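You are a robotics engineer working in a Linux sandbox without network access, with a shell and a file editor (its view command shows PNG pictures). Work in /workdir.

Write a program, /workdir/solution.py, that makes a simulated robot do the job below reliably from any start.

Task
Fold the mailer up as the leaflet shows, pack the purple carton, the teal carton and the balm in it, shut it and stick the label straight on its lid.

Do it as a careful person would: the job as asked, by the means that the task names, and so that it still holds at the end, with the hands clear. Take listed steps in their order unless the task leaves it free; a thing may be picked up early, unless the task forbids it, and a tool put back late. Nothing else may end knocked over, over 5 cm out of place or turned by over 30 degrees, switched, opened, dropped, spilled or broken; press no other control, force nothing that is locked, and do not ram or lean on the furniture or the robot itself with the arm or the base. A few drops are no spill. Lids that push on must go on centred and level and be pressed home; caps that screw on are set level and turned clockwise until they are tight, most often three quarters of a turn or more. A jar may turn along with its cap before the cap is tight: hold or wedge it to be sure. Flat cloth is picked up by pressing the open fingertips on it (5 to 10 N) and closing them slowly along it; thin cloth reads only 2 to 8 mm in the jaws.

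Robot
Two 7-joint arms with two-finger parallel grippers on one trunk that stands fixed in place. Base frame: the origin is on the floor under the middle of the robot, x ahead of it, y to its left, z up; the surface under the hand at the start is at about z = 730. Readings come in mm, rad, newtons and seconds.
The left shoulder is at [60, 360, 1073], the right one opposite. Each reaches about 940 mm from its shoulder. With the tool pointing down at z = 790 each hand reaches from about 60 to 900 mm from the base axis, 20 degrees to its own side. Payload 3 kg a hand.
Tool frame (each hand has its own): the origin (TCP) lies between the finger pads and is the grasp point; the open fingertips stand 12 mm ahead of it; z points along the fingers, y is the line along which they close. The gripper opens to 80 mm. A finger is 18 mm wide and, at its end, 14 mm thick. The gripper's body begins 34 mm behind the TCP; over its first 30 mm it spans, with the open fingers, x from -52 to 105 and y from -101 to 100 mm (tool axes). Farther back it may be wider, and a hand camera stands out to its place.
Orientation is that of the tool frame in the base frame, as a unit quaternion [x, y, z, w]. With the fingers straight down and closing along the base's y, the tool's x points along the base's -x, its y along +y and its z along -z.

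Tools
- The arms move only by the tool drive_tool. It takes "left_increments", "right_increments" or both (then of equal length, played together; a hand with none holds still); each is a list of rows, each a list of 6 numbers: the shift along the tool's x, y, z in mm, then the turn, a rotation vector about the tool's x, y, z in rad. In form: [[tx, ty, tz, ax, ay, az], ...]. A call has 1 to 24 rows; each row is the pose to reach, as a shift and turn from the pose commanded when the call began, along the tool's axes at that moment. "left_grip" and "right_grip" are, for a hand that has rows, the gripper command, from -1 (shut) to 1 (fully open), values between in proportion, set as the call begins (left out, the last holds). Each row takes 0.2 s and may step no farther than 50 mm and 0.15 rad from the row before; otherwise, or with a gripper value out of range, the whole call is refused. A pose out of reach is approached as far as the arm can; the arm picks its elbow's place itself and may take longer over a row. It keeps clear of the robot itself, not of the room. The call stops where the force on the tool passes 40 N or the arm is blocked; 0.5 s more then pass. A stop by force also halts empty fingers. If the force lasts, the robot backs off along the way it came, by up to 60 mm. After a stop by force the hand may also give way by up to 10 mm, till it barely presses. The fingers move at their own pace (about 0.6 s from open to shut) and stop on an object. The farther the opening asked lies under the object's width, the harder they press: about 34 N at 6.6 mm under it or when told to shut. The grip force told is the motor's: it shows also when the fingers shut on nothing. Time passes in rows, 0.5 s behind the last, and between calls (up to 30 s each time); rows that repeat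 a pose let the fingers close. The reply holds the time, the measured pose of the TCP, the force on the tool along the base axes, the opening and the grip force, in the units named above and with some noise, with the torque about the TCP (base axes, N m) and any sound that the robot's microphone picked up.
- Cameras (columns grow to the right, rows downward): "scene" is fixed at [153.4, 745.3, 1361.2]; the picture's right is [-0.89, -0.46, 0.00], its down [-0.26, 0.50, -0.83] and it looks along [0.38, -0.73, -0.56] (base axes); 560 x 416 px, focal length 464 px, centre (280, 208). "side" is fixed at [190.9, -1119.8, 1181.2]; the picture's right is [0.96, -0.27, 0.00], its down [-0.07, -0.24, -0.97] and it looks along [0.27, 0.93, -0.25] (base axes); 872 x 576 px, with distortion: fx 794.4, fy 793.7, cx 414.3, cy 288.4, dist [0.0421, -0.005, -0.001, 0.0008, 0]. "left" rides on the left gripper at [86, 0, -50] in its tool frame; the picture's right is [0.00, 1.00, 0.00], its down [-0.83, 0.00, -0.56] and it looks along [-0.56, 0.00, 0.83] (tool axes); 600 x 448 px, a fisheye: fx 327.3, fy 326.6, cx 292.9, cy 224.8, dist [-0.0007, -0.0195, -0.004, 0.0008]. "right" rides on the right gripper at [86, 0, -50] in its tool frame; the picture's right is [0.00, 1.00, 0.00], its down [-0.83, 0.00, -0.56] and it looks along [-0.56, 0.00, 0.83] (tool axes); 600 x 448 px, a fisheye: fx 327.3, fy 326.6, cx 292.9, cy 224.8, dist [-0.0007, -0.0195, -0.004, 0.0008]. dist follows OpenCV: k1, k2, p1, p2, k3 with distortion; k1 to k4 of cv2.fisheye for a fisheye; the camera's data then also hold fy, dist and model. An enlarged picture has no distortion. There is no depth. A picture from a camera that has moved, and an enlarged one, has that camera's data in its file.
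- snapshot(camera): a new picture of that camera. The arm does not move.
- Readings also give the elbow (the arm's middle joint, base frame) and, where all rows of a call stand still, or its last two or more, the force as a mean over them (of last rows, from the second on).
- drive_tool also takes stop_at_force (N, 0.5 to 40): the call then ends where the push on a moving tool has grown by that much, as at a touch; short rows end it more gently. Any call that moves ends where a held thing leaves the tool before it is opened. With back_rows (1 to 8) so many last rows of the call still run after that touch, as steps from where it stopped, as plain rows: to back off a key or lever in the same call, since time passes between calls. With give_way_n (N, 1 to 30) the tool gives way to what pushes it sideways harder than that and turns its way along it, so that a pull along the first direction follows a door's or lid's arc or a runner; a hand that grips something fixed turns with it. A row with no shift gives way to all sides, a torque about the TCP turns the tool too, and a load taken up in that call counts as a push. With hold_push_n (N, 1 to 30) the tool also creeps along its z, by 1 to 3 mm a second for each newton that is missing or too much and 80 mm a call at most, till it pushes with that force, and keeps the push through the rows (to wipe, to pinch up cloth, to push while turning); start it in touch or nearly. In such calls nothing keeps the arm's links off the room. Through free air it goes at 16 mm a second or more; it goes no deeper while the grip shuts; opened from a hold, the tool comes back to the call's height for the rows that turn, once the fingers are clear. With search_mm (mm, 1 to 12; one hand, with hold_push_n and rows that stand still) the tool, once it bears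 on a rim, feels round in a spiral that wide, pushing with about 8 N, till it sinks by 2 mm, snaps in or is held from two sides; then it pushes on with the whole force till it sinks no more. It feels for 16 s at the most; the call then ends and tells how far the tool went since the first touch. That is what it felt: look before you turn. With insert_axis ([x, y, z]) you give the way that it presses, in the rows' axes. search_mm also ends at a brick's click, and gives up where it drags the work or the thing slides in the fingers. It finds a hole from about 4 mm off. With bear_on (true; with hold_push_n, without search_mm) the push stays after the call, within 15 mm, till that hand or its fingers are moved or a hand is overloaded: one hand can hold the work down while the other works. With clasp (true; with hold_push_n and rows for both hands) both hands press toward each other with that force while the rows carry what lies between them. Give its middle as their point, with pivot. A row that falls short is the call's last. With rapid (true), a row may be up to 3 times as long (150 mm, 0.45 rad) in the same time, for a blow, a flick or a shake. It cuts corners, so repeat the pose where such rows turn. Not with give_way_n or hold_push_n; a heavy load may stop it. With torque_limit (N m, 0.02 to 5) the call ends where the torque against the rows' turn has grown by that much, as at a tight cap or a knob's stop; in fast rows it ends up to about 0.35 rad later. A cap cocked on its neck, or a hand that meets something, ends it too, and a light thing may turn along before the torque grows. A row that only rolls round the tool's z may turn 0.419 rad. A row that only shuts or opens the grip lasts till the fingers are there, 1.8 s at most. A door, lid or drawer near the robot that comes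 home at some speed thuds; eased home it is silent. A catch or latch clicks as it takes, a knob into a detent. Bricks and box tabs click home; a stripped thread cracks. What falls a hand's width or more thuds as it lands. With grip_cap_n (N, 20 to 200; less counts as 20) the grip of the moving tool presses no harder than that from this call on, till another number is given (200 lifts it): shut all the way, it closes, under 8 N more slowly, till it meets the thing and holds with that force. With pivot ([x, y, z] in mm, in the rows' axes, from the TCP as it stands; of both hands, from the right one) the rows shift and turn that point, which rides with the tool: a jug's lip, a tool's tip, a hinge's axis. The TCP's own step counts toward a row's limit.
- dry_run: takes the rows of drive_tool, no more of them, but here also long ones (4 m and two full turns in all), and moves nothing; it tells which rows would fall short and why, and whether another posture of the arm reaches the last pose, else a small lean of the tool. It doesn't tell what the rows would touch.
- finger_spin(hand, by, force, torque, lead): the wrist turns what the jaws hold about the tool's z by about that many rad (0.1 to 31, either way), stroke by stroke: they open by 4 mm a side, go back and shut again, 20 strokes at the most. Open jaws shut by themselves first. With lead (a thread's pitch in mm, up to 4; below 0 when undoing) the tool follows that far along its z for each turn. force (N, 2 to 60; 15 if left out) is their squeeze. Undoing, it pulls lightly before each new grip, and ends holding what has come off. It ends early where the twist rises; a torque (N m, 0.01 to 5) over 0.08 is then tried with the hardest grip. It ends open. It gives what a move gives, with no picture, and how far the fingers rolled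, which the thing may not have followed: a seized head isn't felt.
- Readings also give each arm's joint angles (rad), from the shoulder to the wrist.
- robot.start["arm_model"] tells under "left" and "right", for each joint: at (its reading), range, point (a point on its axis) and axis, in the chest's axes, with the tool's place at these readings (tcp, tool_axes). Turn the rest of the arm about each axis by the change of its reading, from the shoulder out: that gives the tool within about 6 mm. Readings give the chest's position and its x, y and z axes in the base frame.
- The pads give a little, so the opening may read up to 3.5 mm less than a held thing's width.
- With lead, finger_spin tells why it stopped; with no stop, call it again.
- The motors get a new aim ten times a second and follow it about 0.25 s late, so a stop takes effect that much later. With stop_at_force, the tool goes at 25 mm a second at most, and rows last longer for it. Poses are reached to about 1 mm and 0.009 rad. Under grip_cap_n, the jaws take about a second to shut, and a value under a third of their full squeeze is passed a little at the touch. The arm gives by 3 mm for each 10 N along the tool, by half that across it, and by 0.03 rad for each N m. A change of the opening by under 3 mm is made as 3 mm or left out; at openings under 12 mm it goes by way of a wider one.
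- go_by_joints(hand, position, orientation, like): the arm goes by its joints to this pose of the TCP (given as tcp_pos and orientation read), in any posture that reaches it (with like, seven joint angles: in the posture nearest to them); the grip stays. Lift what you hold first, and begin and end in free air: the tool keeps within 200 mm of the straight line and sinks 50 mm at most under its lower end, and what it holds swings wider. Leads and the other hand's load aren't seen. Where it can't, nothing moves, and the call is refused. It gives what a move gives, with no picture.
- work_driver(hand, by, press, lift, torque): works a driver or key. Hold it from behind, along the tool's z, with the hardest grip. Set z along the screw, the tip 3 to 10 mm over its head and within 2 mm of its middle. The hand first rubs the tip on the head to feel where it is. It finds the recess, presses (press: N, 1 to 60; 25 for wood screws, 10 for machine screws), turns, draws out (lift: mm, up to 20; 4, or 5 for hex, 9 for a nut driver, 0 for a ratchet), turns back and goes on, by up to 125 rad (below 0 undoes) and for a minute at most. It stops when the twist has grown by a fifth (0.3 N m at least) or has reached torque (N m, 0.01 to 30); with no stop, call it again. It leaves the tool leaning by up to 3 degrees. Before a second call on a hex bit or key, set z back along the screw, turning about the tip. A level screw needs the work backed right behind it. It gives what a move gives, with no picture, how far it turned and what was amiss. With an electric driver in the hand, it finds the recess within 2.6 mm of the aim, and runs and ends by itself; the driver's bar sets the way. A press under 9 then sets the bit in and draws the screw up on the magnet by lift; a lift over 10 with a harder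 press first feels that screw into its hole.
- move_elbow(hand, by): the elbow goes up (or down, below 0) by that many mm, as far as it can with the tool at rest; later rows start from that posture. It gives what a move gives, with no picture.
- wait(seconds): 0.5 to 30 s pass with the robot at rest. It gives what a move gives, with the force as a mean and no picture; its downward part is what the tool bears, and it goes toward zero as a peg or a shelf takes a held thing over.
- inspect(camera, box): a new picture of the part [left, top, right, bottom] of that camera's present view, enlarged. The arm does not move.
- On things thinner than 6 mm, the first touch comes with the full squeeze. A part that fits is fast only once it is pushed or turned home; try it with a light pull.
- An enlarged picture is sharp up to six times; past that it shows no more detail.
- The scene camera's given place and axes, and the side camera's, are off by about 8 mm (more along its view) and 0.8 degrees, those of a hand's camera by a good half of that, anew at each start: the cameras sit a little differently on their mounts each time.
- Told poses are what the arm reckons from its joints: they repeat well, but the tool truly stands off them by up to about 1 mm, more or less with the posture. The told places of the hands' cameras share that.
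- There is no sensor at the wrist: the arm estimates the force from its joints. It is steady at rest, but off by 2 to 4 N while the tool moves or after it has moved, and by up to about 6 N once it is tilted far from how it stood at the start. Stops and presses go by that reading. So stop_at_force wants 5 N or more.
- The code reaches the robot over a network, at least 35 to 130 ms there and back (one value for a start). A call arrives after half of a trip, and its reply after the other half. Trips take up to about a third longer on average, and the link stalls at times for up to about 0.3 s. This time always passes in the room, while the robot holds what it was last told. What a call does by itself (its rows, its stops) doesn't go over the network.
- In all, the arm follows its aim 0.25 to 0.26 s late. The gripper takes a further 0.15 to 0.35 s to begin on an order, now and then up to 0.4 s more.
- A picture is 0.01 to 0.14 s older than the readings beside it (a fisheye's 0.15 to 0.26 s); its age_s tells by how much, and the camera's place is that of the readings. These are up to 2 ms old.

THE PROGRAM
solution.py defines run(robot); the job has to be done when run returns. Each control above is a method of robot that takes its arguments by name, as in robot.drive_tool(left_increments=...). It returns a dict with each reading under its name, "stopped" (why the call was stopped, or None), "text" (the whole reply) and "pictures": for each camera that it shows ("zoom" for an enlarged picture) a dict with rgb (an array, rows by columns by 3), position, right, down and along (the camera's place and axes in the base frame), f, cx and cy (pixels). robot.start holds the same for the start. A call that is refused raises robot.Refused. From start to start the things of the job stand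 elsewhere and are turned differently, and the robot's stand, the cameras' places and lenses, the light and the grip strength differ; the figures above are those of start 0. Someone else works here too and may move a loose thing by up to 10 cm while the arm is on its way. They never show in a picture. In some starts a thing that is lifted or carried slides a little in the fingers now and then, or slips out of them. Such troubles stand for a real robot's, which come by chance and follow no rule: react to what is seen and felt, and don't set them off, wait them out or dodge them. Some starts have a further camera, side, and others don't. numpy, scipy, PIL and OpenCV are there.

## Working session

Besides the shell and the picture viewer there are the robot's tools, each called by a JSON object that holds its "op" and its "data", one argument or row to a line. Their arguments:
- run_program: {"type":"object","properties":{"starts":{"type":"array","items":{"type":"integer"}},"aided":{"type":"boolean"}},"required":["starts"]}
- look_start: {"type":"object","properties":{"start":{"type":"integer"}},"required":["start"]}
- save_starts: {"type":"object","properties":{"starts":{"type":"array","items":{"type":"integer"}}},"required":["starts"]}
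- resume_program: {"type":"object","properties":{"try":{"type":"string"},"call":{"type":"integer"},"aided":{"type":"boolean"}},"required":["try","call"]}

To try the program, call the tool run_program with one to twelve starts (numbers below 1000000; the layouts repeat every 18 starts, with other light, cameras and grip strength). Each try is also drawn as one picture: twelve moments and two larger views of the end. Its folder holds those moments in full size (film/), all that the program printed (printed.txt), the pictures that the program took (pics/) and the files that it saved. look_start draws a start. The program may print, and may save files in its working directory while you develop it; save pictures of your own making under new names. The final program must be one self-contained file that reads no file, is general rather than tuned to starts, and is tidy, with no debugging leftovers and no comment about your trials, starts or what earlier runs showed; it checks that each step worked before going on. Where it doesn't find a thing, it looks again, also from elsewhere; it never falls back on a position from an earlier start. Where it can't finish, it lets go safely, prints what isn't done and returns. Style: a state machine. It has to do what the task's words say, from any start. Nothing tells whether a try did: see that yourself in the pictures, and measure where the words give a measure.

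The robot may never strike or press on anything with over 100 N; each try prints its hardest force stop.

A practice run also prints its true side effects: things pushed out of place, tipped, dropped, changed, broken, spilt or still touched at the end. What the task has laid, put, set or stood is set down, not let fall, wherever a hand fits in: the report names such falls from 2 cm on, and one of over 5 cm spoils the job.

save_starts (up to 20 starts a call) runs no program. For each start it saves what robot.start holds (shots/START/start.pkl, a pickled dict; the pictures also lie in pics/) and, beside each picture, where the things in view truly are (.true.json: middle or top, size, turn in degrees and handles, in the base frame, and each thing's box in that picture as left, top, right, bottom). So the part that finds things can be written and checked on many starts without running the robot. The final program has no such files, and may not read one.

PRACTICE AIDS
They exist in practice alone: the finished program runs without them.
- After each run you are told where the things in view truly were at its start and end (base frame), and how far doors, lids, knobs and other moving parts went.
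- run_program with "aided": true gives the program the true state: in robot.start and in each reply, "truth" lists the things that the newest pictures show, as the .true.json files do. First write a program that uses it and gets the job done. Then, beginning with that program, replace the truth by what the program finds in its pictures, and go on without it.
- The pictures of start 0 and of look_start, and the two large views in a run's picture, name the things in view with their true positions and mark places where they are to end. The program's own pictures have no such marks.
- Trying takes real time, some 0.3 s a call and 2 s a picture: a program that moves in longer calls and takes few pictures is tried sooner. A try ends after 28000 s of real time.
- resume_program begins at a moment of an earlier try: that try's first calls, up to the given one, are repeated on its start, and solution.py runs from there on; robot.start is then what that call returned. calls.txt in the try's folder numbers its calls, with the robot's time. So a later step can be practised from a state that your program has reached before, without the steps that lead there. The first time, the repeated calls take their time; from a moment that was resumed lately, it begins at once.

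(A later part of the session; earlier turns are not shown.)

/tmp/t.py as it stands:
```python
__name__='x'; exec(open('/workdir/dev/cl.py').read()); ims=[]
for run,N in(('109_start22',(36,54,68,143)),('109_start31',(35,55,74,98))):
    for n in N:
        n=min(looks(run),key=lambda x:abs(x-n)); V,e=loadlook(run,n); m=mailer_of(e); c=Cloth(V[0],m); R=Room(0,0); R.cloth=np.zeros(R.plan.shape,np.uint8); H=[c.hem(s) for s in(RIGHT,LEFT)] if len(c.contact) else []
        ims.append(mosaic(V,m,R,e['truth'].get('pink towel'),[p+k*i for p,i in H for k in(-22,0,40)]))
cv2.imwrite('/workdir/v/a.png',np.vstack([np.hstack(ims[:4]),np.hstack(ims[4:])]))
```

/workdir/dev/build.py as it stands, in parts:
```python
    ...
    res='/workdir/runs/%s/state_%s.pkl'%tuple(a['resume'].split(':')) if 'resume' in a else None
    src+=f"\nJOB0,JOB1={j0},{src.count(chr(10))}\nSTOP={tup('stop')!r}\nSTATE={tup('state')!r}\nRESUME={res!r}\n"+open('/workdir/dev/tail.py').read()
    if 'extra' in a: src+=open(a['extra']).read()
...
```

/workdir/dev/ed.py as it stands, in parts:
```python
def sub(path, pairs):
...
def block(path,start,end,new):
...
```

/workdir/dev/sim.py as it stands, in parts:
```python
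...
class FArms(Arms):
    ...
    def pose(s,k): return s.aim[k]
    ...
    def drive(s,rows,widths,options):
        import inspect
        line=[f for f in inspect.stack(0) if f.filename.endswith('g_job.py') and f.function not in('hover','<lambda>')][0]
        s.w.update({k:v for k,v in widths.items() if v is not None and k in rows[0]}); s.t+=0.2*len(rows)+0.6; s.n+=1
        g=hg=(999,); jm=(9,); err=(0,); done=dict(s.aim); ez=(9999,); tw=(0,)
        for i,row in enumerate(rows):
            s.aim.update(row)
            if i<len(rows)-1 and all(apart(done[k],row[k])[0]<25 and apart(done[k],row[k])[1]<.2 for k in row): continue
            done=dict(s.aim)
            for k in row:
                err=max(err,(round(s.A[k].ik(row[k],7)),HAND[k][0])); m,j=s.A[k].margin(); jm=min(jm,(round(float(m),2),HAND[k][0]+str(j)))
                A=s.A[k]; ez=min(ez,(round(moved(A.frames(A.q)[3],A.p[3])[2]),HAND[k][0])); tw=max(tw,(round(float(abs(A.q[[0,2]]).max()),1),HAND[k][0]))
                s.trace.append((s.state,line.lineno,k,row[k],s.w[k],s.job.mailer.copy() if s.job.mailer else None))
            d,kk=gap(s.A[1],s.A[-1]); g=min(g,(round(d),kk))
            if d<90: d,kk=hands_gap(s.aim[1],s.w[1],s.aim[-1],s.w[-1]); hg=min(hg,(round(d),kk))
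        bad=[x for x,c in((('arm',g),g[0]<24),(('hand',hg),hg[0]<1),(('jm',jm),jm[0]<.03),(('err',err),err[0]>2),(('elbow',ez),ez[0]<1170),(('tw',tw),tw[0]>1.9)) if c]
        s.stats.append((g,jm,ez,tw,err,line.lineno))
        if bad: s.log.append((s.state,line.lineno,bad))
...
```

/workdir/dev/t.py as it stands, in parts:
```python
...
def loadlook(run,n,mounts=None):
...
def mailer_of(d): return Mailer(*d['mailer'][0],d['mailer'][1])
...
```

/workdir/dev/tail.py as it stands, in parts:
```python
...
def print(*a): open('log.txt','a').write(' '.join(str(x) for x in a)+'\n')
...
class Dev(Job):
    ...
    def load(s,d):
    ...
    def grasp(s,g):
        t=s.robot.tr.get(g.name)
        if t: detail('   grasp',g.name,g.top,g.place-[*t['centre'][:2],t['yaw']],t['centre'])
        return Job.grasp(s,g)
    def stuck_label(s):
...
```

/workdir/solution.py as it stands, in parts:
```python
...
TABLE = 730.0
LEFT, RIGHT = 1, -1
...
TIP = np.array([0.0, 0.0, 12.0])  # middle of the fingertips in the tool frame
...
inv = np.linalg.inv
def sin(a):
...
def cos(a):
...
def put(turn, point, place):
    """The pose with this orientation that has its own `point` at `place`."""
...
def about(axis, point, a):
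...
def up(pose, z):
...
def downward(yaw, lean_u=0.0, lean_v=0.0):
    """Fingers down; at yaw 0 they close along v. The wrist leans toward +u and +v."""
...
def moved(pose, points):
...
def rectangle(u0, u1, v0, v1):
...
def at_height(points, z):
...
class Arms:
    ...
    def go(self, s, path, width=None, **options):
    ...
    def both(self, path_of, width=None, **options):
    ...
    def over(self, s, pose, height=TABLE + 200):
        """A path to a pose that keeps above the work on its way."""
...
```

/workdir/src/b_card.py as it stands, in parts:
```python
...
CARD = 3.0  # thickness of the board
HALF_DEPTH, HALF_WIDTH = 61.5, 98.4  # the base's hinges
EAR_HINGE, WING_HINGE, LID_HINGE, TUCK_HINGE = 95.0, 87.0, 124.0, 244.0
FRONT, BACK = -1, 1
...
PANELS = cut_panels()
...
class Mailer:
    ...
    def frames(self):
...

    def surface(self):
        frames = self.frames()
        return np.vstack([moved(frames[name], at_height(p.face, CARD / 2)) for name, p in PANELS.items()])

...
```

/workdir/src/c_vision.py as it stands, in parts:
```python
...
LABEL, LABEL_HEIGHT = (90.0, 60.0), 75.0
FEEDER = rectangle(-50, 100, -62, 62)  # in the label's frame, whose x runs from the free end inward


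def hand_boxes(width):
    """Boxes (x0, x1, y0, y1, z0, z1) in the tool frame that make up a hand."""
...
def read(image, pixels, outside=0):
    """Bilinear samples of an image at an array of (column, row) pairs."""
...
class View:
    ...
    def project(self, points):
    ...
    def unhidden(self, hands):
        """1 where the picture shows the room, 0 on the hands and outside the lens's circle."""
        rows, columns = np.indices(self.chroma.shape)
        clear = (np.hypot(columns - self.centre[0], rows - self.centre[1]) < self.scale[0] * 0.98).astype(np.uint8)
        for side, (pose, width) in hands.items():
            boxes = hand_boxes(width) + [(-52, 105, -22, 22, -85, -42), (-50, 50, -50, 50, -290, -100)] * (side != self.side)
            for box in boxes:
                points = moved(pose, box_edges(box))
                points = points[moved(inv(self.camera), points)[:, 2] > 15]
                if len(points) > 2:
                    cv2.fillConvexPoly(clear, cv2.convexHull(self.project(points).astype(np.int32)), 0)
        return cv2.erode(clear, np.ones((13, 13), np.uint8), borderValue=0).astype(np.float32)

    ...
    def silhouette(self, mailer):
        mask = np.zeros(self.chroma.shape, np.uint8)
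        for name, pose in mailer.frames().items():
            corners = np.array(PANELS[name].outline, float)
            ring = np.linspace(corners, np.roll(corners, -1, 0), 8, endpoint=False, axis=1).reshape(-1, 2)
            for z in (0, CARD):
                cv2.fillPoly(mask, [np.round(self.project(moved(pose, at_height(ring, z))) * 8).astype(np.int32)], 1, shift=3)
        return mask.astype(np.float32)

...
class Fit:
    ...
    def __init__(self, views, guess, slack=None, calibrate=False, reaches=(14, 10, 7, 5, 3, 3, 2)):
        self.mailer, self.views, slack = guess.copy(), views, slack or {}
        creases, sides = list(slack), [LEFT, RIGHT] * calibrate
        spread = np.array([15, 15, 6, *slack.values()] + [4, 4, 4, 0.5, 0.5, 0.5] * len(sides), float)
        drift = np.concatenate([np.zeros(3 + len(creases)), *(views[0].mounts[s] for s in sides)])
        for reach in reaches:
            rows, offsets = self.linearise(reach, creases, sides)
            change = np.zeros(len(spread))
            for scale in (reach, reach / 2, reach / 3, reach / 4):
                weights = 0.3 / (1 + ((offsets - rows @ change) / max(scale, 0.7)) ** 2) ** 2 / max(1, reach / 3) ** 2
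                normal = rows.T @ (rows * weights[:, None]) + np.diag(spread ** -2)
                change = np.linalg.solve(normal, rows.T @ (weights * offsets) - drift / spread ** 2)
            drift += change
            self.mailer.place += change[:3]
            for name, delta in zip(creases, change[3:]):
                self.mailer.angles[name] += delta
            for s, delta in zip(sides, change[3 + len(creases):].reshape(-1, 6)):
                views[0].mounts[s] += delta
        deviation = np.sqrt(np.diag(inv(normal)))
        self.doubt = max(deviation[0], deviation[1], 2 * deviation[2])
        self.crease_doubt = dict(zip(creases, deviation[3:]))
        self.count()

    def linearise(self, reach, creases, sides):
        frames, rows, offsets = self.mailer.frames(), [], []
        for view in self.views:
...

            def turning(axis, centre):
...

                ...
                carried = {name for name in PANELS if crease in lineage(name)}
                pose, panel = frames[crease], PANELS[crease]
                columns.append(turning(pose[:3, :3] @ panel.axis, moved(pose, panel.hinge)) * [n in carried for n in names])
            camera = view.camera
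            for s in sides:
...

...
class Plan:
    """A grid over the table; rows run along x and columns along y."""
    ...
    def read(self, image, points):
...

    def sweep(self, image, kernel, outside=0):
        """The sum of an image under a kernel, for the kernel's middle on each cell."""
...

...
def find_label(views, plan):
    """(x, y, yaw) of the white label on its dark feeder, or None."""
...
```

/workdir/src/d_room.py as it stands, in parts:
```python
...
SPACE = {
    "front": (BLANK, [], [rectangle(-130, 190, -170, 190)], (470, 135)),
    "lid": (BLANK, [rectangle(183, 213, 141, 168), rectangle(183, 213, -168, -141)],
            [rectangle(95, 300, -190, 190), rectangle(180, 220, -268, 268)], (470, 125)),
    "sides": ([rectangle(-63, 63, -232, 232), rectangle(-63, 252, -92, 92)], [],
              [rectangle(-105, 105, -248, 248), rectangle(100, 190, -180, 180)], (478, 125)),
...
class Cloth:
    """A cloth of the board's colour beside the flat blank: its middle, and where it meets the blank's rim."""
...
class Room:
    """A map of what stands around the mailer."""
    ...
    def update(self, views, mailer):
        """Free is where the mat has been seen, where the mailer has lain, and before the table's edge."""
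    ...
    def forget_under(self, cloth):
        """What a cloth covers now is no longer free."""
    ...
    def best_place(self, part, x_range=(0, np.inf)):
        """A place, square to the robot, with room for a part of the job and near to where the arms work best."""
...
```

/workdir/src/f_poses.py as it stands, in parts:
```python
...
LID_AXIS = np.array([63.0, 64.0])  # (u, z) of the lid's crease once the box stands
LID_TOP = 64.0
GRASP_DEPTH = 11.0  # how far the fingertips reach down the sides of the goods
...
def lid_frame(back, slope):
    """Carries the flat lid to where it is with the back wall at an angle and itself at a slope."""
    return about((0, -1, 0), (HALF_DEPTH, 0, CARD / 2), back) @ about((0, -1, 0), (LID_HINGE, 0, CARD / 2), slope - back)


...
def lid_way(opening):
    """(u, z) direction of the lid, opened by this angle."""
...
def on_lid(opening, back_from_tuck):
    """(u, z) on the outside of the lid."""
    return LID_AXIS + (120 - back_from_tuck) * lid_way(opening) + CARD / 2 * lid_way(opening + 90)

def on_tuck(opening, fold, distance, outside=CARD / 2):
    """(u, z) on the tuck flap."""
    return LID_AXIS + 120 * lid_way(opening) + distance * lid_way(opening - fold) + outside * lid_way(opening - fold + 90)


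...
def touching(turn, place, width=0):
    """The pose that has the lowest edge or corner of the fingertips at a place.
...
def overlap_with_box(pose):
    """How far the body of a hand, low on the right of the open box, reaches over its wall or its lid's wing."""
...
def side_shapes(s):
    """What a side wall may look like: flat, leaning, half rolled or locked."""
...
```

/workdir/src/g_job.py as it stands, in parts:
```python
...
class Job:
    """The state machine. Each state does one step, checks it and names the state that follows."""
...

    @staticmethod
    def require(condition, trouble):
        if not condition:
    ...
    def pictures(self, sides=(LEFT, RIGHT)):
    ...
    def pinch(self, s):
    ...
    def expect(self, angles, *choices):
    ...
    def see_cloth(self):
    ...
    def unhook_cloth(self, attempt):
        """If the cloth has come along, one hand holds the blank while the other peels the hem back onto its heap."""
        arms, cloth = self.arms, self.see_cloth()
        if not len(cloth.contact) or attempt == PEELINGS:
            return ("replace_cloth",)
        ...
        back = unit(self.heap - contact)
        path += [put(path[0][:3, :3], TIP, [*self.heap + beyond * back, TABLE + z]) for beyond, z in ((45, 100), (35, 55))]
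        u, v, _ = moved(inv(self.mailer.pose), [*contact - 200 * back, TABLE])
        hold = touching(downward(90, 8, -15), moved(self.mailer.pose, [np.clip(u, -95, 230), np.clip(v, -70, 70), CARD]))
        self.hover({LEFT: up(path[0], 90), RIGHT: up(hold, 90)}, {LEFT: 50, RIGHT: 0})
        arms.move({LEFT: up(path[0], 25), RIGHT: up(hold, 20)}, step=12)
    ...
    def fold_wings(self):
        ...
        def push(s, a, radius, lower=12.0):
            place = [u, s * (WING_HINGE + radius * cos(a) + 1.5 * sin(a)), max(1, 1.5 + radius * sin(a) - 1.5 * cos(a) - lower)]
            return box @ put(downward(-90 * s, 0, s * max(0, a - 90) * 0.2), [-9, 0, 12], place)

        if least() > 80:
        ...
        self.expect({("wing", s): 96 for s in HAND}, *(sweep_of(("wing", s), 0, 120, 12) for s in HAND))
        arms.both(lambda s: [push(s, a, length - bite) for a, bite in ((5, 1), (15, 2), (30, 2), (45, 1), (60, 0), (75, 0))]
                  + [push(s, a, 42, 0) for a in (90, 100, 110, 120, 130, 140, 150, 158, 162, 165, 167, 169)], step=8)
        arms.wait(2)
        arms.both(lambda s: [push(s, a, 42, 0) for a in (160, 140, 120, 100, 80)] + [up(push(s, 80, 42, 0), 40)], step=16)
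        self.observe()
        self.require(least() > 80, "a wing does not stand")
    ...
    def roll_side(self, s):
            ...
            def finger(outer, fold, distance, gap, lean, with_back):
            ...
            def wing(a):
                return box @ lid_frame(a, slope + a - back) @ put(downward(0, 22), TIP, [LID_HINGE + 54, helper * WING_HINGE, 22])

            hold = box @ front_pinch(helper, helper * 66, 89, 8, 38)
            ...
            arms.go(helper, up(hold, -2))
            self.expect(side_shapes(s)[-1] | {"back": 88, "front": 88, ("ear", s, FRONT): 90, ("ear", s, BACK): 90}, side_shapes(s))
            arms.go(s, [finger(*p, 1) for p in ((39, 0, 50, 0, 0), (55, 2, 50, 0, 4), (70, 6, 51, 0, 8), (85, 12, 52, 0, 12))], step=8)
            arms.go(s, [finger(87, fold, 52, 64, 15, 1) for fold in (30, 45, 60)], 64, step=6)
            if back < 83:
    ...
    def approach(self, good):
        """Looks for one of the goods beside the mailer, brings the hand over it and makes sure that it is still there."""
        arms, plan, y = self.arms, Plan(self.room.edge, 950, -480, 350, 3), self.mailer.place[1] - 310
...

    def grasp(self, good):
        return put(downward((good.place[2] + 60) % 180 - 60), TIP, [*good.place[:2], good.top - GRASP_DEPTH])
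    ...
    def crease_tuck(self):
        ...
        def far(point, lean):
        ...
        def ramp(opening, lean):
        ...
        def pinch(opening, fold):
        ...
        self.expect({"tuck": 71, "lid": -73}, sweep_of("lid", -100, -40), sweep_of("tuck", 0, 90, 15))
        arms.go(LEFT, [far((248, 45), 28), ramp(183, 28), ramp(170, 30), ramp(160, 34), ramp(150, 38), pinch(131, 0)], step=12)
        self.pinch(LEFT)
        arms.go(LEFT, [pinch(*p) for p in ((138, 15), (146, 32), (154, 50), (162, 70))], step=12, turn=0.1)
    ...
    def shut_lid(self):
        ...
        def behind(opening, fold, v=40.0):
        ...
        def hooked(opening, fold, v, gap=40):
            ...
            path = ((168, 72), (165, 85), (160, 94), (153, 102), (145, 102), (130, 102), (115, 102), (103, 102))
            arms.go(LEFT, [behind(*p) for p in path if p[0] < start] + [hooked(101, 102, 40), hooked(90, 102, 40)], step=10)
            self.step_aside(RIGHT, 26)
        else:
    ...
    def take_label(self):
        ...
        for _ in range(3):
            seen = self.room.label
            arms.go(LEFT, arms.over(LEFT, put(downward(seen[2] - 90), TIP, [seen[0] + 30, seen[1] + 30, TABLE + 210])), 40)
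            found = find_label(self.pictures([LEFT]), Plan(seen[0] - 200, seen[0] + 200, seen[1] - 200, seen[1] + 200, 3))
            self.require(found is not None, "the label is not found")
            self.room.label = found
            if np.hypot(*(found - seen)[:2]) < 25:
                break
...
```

```bash
cd /workdir; grep -ln 'crease_doubt\|\.surface()\|\.rims()' dev/* 2>/dev/null; python - <<'E'
exec(open('/workdir/dev/ed.py').read())
block('b_card.py','\n    def surface(self):',None,'\n')
sub('c_vision.py',[("        self.crease_doubt = dict(zip(creases, deviation[3:]))\n",""),
("""            boxes = hand_boxes(width) + [(-52, 105, -22, 22, -85, -42), (-50, 50, -50, 50, -290, -100)] * (side != self.side)
            for box in boxes:
""","""            for box in hand_boxes(width) + (CAMERA_AND_WRIST if side != self.side else []):
"""),
("FEEDER = rectangle(-50, 100, -62, 62)  # in the label's frame, whose x runs from the free end inward\n","FEEDER = rectangle(-50, 100, -62, 62)  # in the label's frame, whose x runs from the free end inward\nCAMERA_AND_WRIST = [(-52, 105, -22, 22, -85, -42), (-50, 50, -50, 50, -290, -100)]\n"),
("""                cv2.fillPoly(mask, [np.round(self.project(moved(pose, at_height(ring, z))) * 8).astype(np.int32)], 1, shift=3)
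""","""                pixels = self.project(moved(pose, at_height(ring, z)))
                cv2.fillPoly(mask, [np.round(pixels * 8).astype(np.int32)], 1, shift=3)
"""),
("""                pose, panel = frames[crease], PANELS[crease]
                columns.append(turning(pose[:3, :3] @ panel.axis, moved(pose, panel.hinge)) * [n in carried for n in names])
""","""                axis, hinge = frames[crease][:3, :3] @ PANELS[crease].axis, moved(frames[crease], PANELS[crease].hinge)
                columns.append(turning(axis, hinge) * [name in carried for name in names])
"""),
("    def sweep(self, image, kernel, outside=0):","    @staticmethod\n    def sweep(image, kernel, outside=0):")])
sub('f_poses.py',[("""    return about((0, -1, 0), (HALF_DEPTH, 0, CARD / 2), back) @ about((0, -1, 0), (LID_HINGE, 0, CARD / 2), slope - back)
""","""    wall = about((0, -1, 0), (HALF_DEPTH, 0, CARD / 2), back)
    return wall @ about((0, -1, 0), (LID_HINGE, 0, CARD / 2), slope - back)
"""),
("""    return LID_AXIS + 120 * lid_way(opening) + distance * lid_way(opening - fold) + outside * lid_way(opening - fold + 90)
""","""    crease = LID_AXIS + LID_DEPTH * lid_way(opening)
    return crease + distance * lid_way(opening - fold) + outside * lid_way(opening - fold + 90)
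"""),("(120 - back_from_tuck)","(LID_DEPTH - back_from_tuck)"),("LID_TOP = 64.0","LID_TOP, LID_DEPTH = 64.0, TUCK_HINGE - LID_HINGE")])
sub('g_job.py',[("""        path += [put(path[0][:3, :3], TIP, [*self.heap + beyond * back, TABLE + z]) for beyond, z in ((45, 100), (35, 55))]
        u, v, _ = moved(inv(self.mailer.pose), [*contact - 200 * back, TABLE])
        hold = touching(downward(90, 8, -15), moved(self.mailer.pose, [np.clip(u, -95, 230), np.clip(v, -70, 70), CARD]))
""","""        for beyond, z in ((45, 100), (35, 55)):
            path.append(put(path[0][:3, :3], TIP, [*self.heap + beyond * back, TABLE + z]))
        u, v, _ = moved(inv(blank), [*contact - 200 * back, TABLE])
        hold = touching(downward(90, 8, -15), moved(blank, [np.clip(u, -95, 230), np.clip(v, -70, 70), CARD]))
"""),("        arms, cloth = self.arms, self.see_cloth()\n        if not len(cloth.contact) or attempt","        arms, blank, cloth = self.arms, self.mailer.pose, self.see_cloth()\n        if not len(cloth.contact) or attempt"),
("""            place = [u, s * (WING_HINGE + radius * cos(a) + 1.5 * sin(a)), max(1, 1.5 + radius * sin(a) - 1.5 * cos(a) - lower)]
            return box @ put(downward(-90 * s, 0, s * max(0, a - 90) * 0.2), [-9, 0, 12], place)
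""","""            v, z = WING_HINGE + radius * cos(a) + 1.5 * sin(a), 1.5 + radius * sin(a) - 1.5 * cos(a) - lower
            return box @ put(downward(-90 * s, 0, s * max(0, a - 90) * 0.2), [-9, 0, 12], [u, s * v, max(1, z)])
"""),
("""        arms.both(lambda s: [push(s, a, length - bite) for a, bite in ((5, 1), (15, 2), (30, 2), (45, 1), (60, 0), (75, 0))]
                  + [push(s, a, 42, 0) for a in (90, 100, 110, 120, 130, 140, 150, 158, 162, 165, 167, 169)], step=8)
""","""        rising = [(a, length - bite) for a, bite in ((5, 1), (15, 2), (30, 2), (45, 1), (60, 0), (75, 0))]
        falling = [(a, 42, 0) for a in (90, 100, 110, 120, 130, 140, 150, 158, 162, 165, 167, 169)]
        arms.both(lambda s: [push(s, *p) for p in rising + falling], step=8)
"""),
("""        arms.both(lambda s: [push(s, a, 42, 0) for a in (160, 140, 120, 100, 80)] + [up(push(s, 80, 42, 0), 40)], step=16)
""","""        arms.both(lambda s: [push(s, a, 42, 0) for a in range(160, 79, -20)] + [up(push(s, 80, 42, 0), 40)], step=16)
"""),
("""                return box @ lid_frame(a, slope + a - back) @ put(downward(0, 22), TIP, [LID_HINGE + 54, helper * WING_HINGE, 22])
""","""                pinch = put(downward(0, 22), TIP, [LID_HINGE + 54, helper * WING_HINGE, 22])
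                return box @ lid_frame(a, slope + a - back) @ pinch
"""),
("""            self.expect(side_shapes(s)[-1] | {"back": 88, "front": 88, ("ear", s, FRONT): 90, ("ear", s, BACK): 90}, side_shapes(s))
            arms.go(s, [finger(*p, 1) for p in ((39, 0, 50, 0, 0), (55, 2, 50, 0, 4), (70, 6, 51, 0, 8), (85, 12, 52, 0, 12))], step=8)
""","""            squared = {"back": 88, "front": 88, ("ear", s, FRONT): 90, ("ear", s, BACK): 90}
            self.expect(side_shapes(s)[-1] | squared, side_shapes(s))
            rising = ((39, 0, 50, 0, 0), (55, 2, 50, 0, 4), (70, 6, 51, 0, 8), (85, 12, 52, 0, 12))
            arms.go(s, [finger(*p, 1) for p in rising], step=8)
"""),
("Looks for one of the goods beside the mailer, brings the hand over it and makes sure that it is still there.","Looks for one of the goods, brings the hand over it and makes sure that it is still there."),
("""        arms.go(LEFT, [far((248, 45), 28), ramp(183, 28), ramp(170, 30), ramp(160, 34), ramp(150, 38), pinch(131, 0)], step=12)
""","""        lifting = [ramp(*p) for p in ((183, 28), (170, 30), (160, 34), (150, 38))]
        arms.go(LEFT, [far((248, 45), 28), *lifting, pinch(131, 0)], step=12)
"""),
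("""            arms.go(LEFT, [behind(*p) for p in path if p[0] < start] + [hooked(101, 102, 40), hooked(90, 102, 40)], step=10)
""","""            pushing = [behind(*p) for p in path if p[0] < start]
            arms.go(LEFT, pushing + [hooked(101, 102, 40), hooked(90, 102, 40)], step=10)
"""),
("""            seen = self.room.label
            arms.go(LEFT, arms.over(LEFT, put(downward(seen[2] - 90), TIP, [seen[0] + 30, seen[1] + 30, TABLE + 210])), 40)
            found = find_label(self.pictures([LEFT]), Plan(seen[0] - 200, seen[0] + 200, seen[1] - 200, seen[1] + 200, 3))
""","""            x, y, yaw = self.room.label
            arms.go(LEFT, arms.over(LEFT, put(downward(yaw - 90), TIP, [x + 30, y + 30, TABLE + 210])), 40)
            found = find_label(self.pictures([LEFT]), Plan(x - 200, x + 200, y - 200, y + 200, 3))
"""),("if np.hypot(*(found - seen)[:2]) < 25:","if math.dist(found[:2], (x, y)) < 25:"),
("    def grasp(self, good):","    @staticmethod\n    def grasp(good):")])
s=open('dev/tail.py').read().replace("return Job.grasp(s,g)","return Job.grasp(g)"); open('dev/tail.py','w').write(s)
E
python dev/build.py final; awk 'length>120{print FILENAME":"FNR": "$0}' src/*.py; sed -n 205,225p solution.py; head -30 dev/sim.py; timeout 500 python dev/sim.py 0 2>&1 | tail -8 | cut -c1-200
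```

```text
    @property
    def pose(self):
        return on_table(*self.place)

    def frames(self):
        frames = {"base": self.pose}
        for name, panel in PANELS.items():
            if panel.parent:
                frames[name] = frames[panel.parent] @ about(panel.axis, panel.hinge, self.angles[name])
        return frames


# ------------------------------------------------------------------------------------- seeing

BOARD, MAT = 0.165, -0.135  # their chroma, (R - G) / (R + G), in white light
PINK, GREEN = 0.065, -0.05  # the limits that tell them from the rest
TRAY = 6.0  # thickness of the tray that the goods stand on
LABEL, LABEL_HEIGHT = (90.0, 60.0), 75.0
FEEDER = rectangle(-50, 100, -62, 62)  # in the label's frame, whose x runs from the free end inward
CAMERA_AND_WRIST = [(-52, 105, -22, 22, -85, -42), (-50, 50, -50, 50, -290, -100)]

"offline run of the state machine: kinematics and clearances only"
exec(open('/workdir/dev/t.py').read())
from arm import Arm,gap
import collections
_c=open('/workdir/dev/clear.py').read(); exec(_c[_c.index('def _boxes'):_c.index('def card_gaps')])
PL=pickle.load(open('/workdir/data/places.pkl','rb'))
SL=14
class FR:
    class Refused(Exception): pass
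class FArms(Arms):
    def __init__(s):
        s.A={1:Arm('left'),-1:Arm('right')}; s.aim={k:a.fk(a.q) for k,a in s.A.items()}; s.w={1:80,-1:80}; s.aimed_width={1:80,-1:80}; s.carrying=set(); s.n=0; s.log=[]; s.t=0; s.trace=[]; s.stats=[]
        s.last={'text':'click','stopped':None}
    def pose(s,k): return s.aim[k]
    def width(s,k): return s.held if s.w[k]==0 else s.w[k]
    held=3
    def reaches(s,*a): return s.job.slant>=SL
    def force(s,k): return np.zeros(3)
    def wait(s,t): s.t+=t
    usual_roll=ROLLS[0]
    def roll(s,k): return s.A[k].q[2]
    def swing(s,k,P,roll=ROLLS[0]):
        b=-k*math.atan2(*(P[:2,3]-SHOULDER[k])[::-1]); A=s.A[k]; A.q=np.array([b-roll,0,roll,2.3,0,.9,b+k*math.radians(twist(P))]); A.ik(P,25,j3=roll); s.aim[k]=P
    def drive(s,rows,widths,options):
        import inspect
        line=[f for f in inspect.stack(0) if f.filename.endswith('g_job.py') and f.function not in('hover','<lambda>')][0]
        s.w.update({k:v for k,v in widths.items() if v is not None and k in rows[0]}); s.t+=0.2*len(rows)+0.6; s.n+=1
        g=hg=(999,); jm=(9,); err=(0,); done=dict(s.aim); ez=(9999,); tw=(0,)
        for i,row in enumerate(rows):
            s.aim.update(row)
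   fold_ears 1 456 jm(0.0,l7) err(9,l)
   fold_ears 1 168 jm(0.0,l7) err(3,l)
   pick 0 602 elbow(1156,r)
   pick 0 603 elbow(1156,r)
   crease_tuck 665 jm(0.02,l6)
   shut_lid 713 elbow(1154,r)
   shut_lid 714 elbow(1164,r)
   lay_label 791 elbow(1167,r)
```

```bash
cd /workdir; python dev/build.py; cp -r src bak/src_120; python - <<'E'
exec(open('/workdir/dev/t.py').read())
import pickle
s=pickle.load(open('runs/119_start175/state_192.pkl','rb')); r=Room(0,0); r.__dict__.update(s['room'])
V,d=loadlook('119_start175',192); m=mailer_of(d); c=Cloth(V[0],m); r.forget_under(c); r.update(V,m)
print([r.best_place(p) for p in SPACE], r.best_place('front',(r.edge+80,r.edge+110)))
for u,v,yaw in ((19,-176,0),(19,-176,90),(130,-170,10),(240,-200,15),(130,-230,-60)):
    print(u,v,yaw,overlap_with_box(put(downward(yaw),TIP,[u,v,11])))
E
```

```text
[array([460., 180.,   0.]), array([455., 200.,   0.]), array([450., 175.,   0.]), array([460., 150.,   0.])] [405. 170.   0.]
19 -176 0 27.400000000000006
19 -176 90 0.0
130 -170 10 24.936302063640923
240 -200 15 0.0
130 -230 -60 0.0
```

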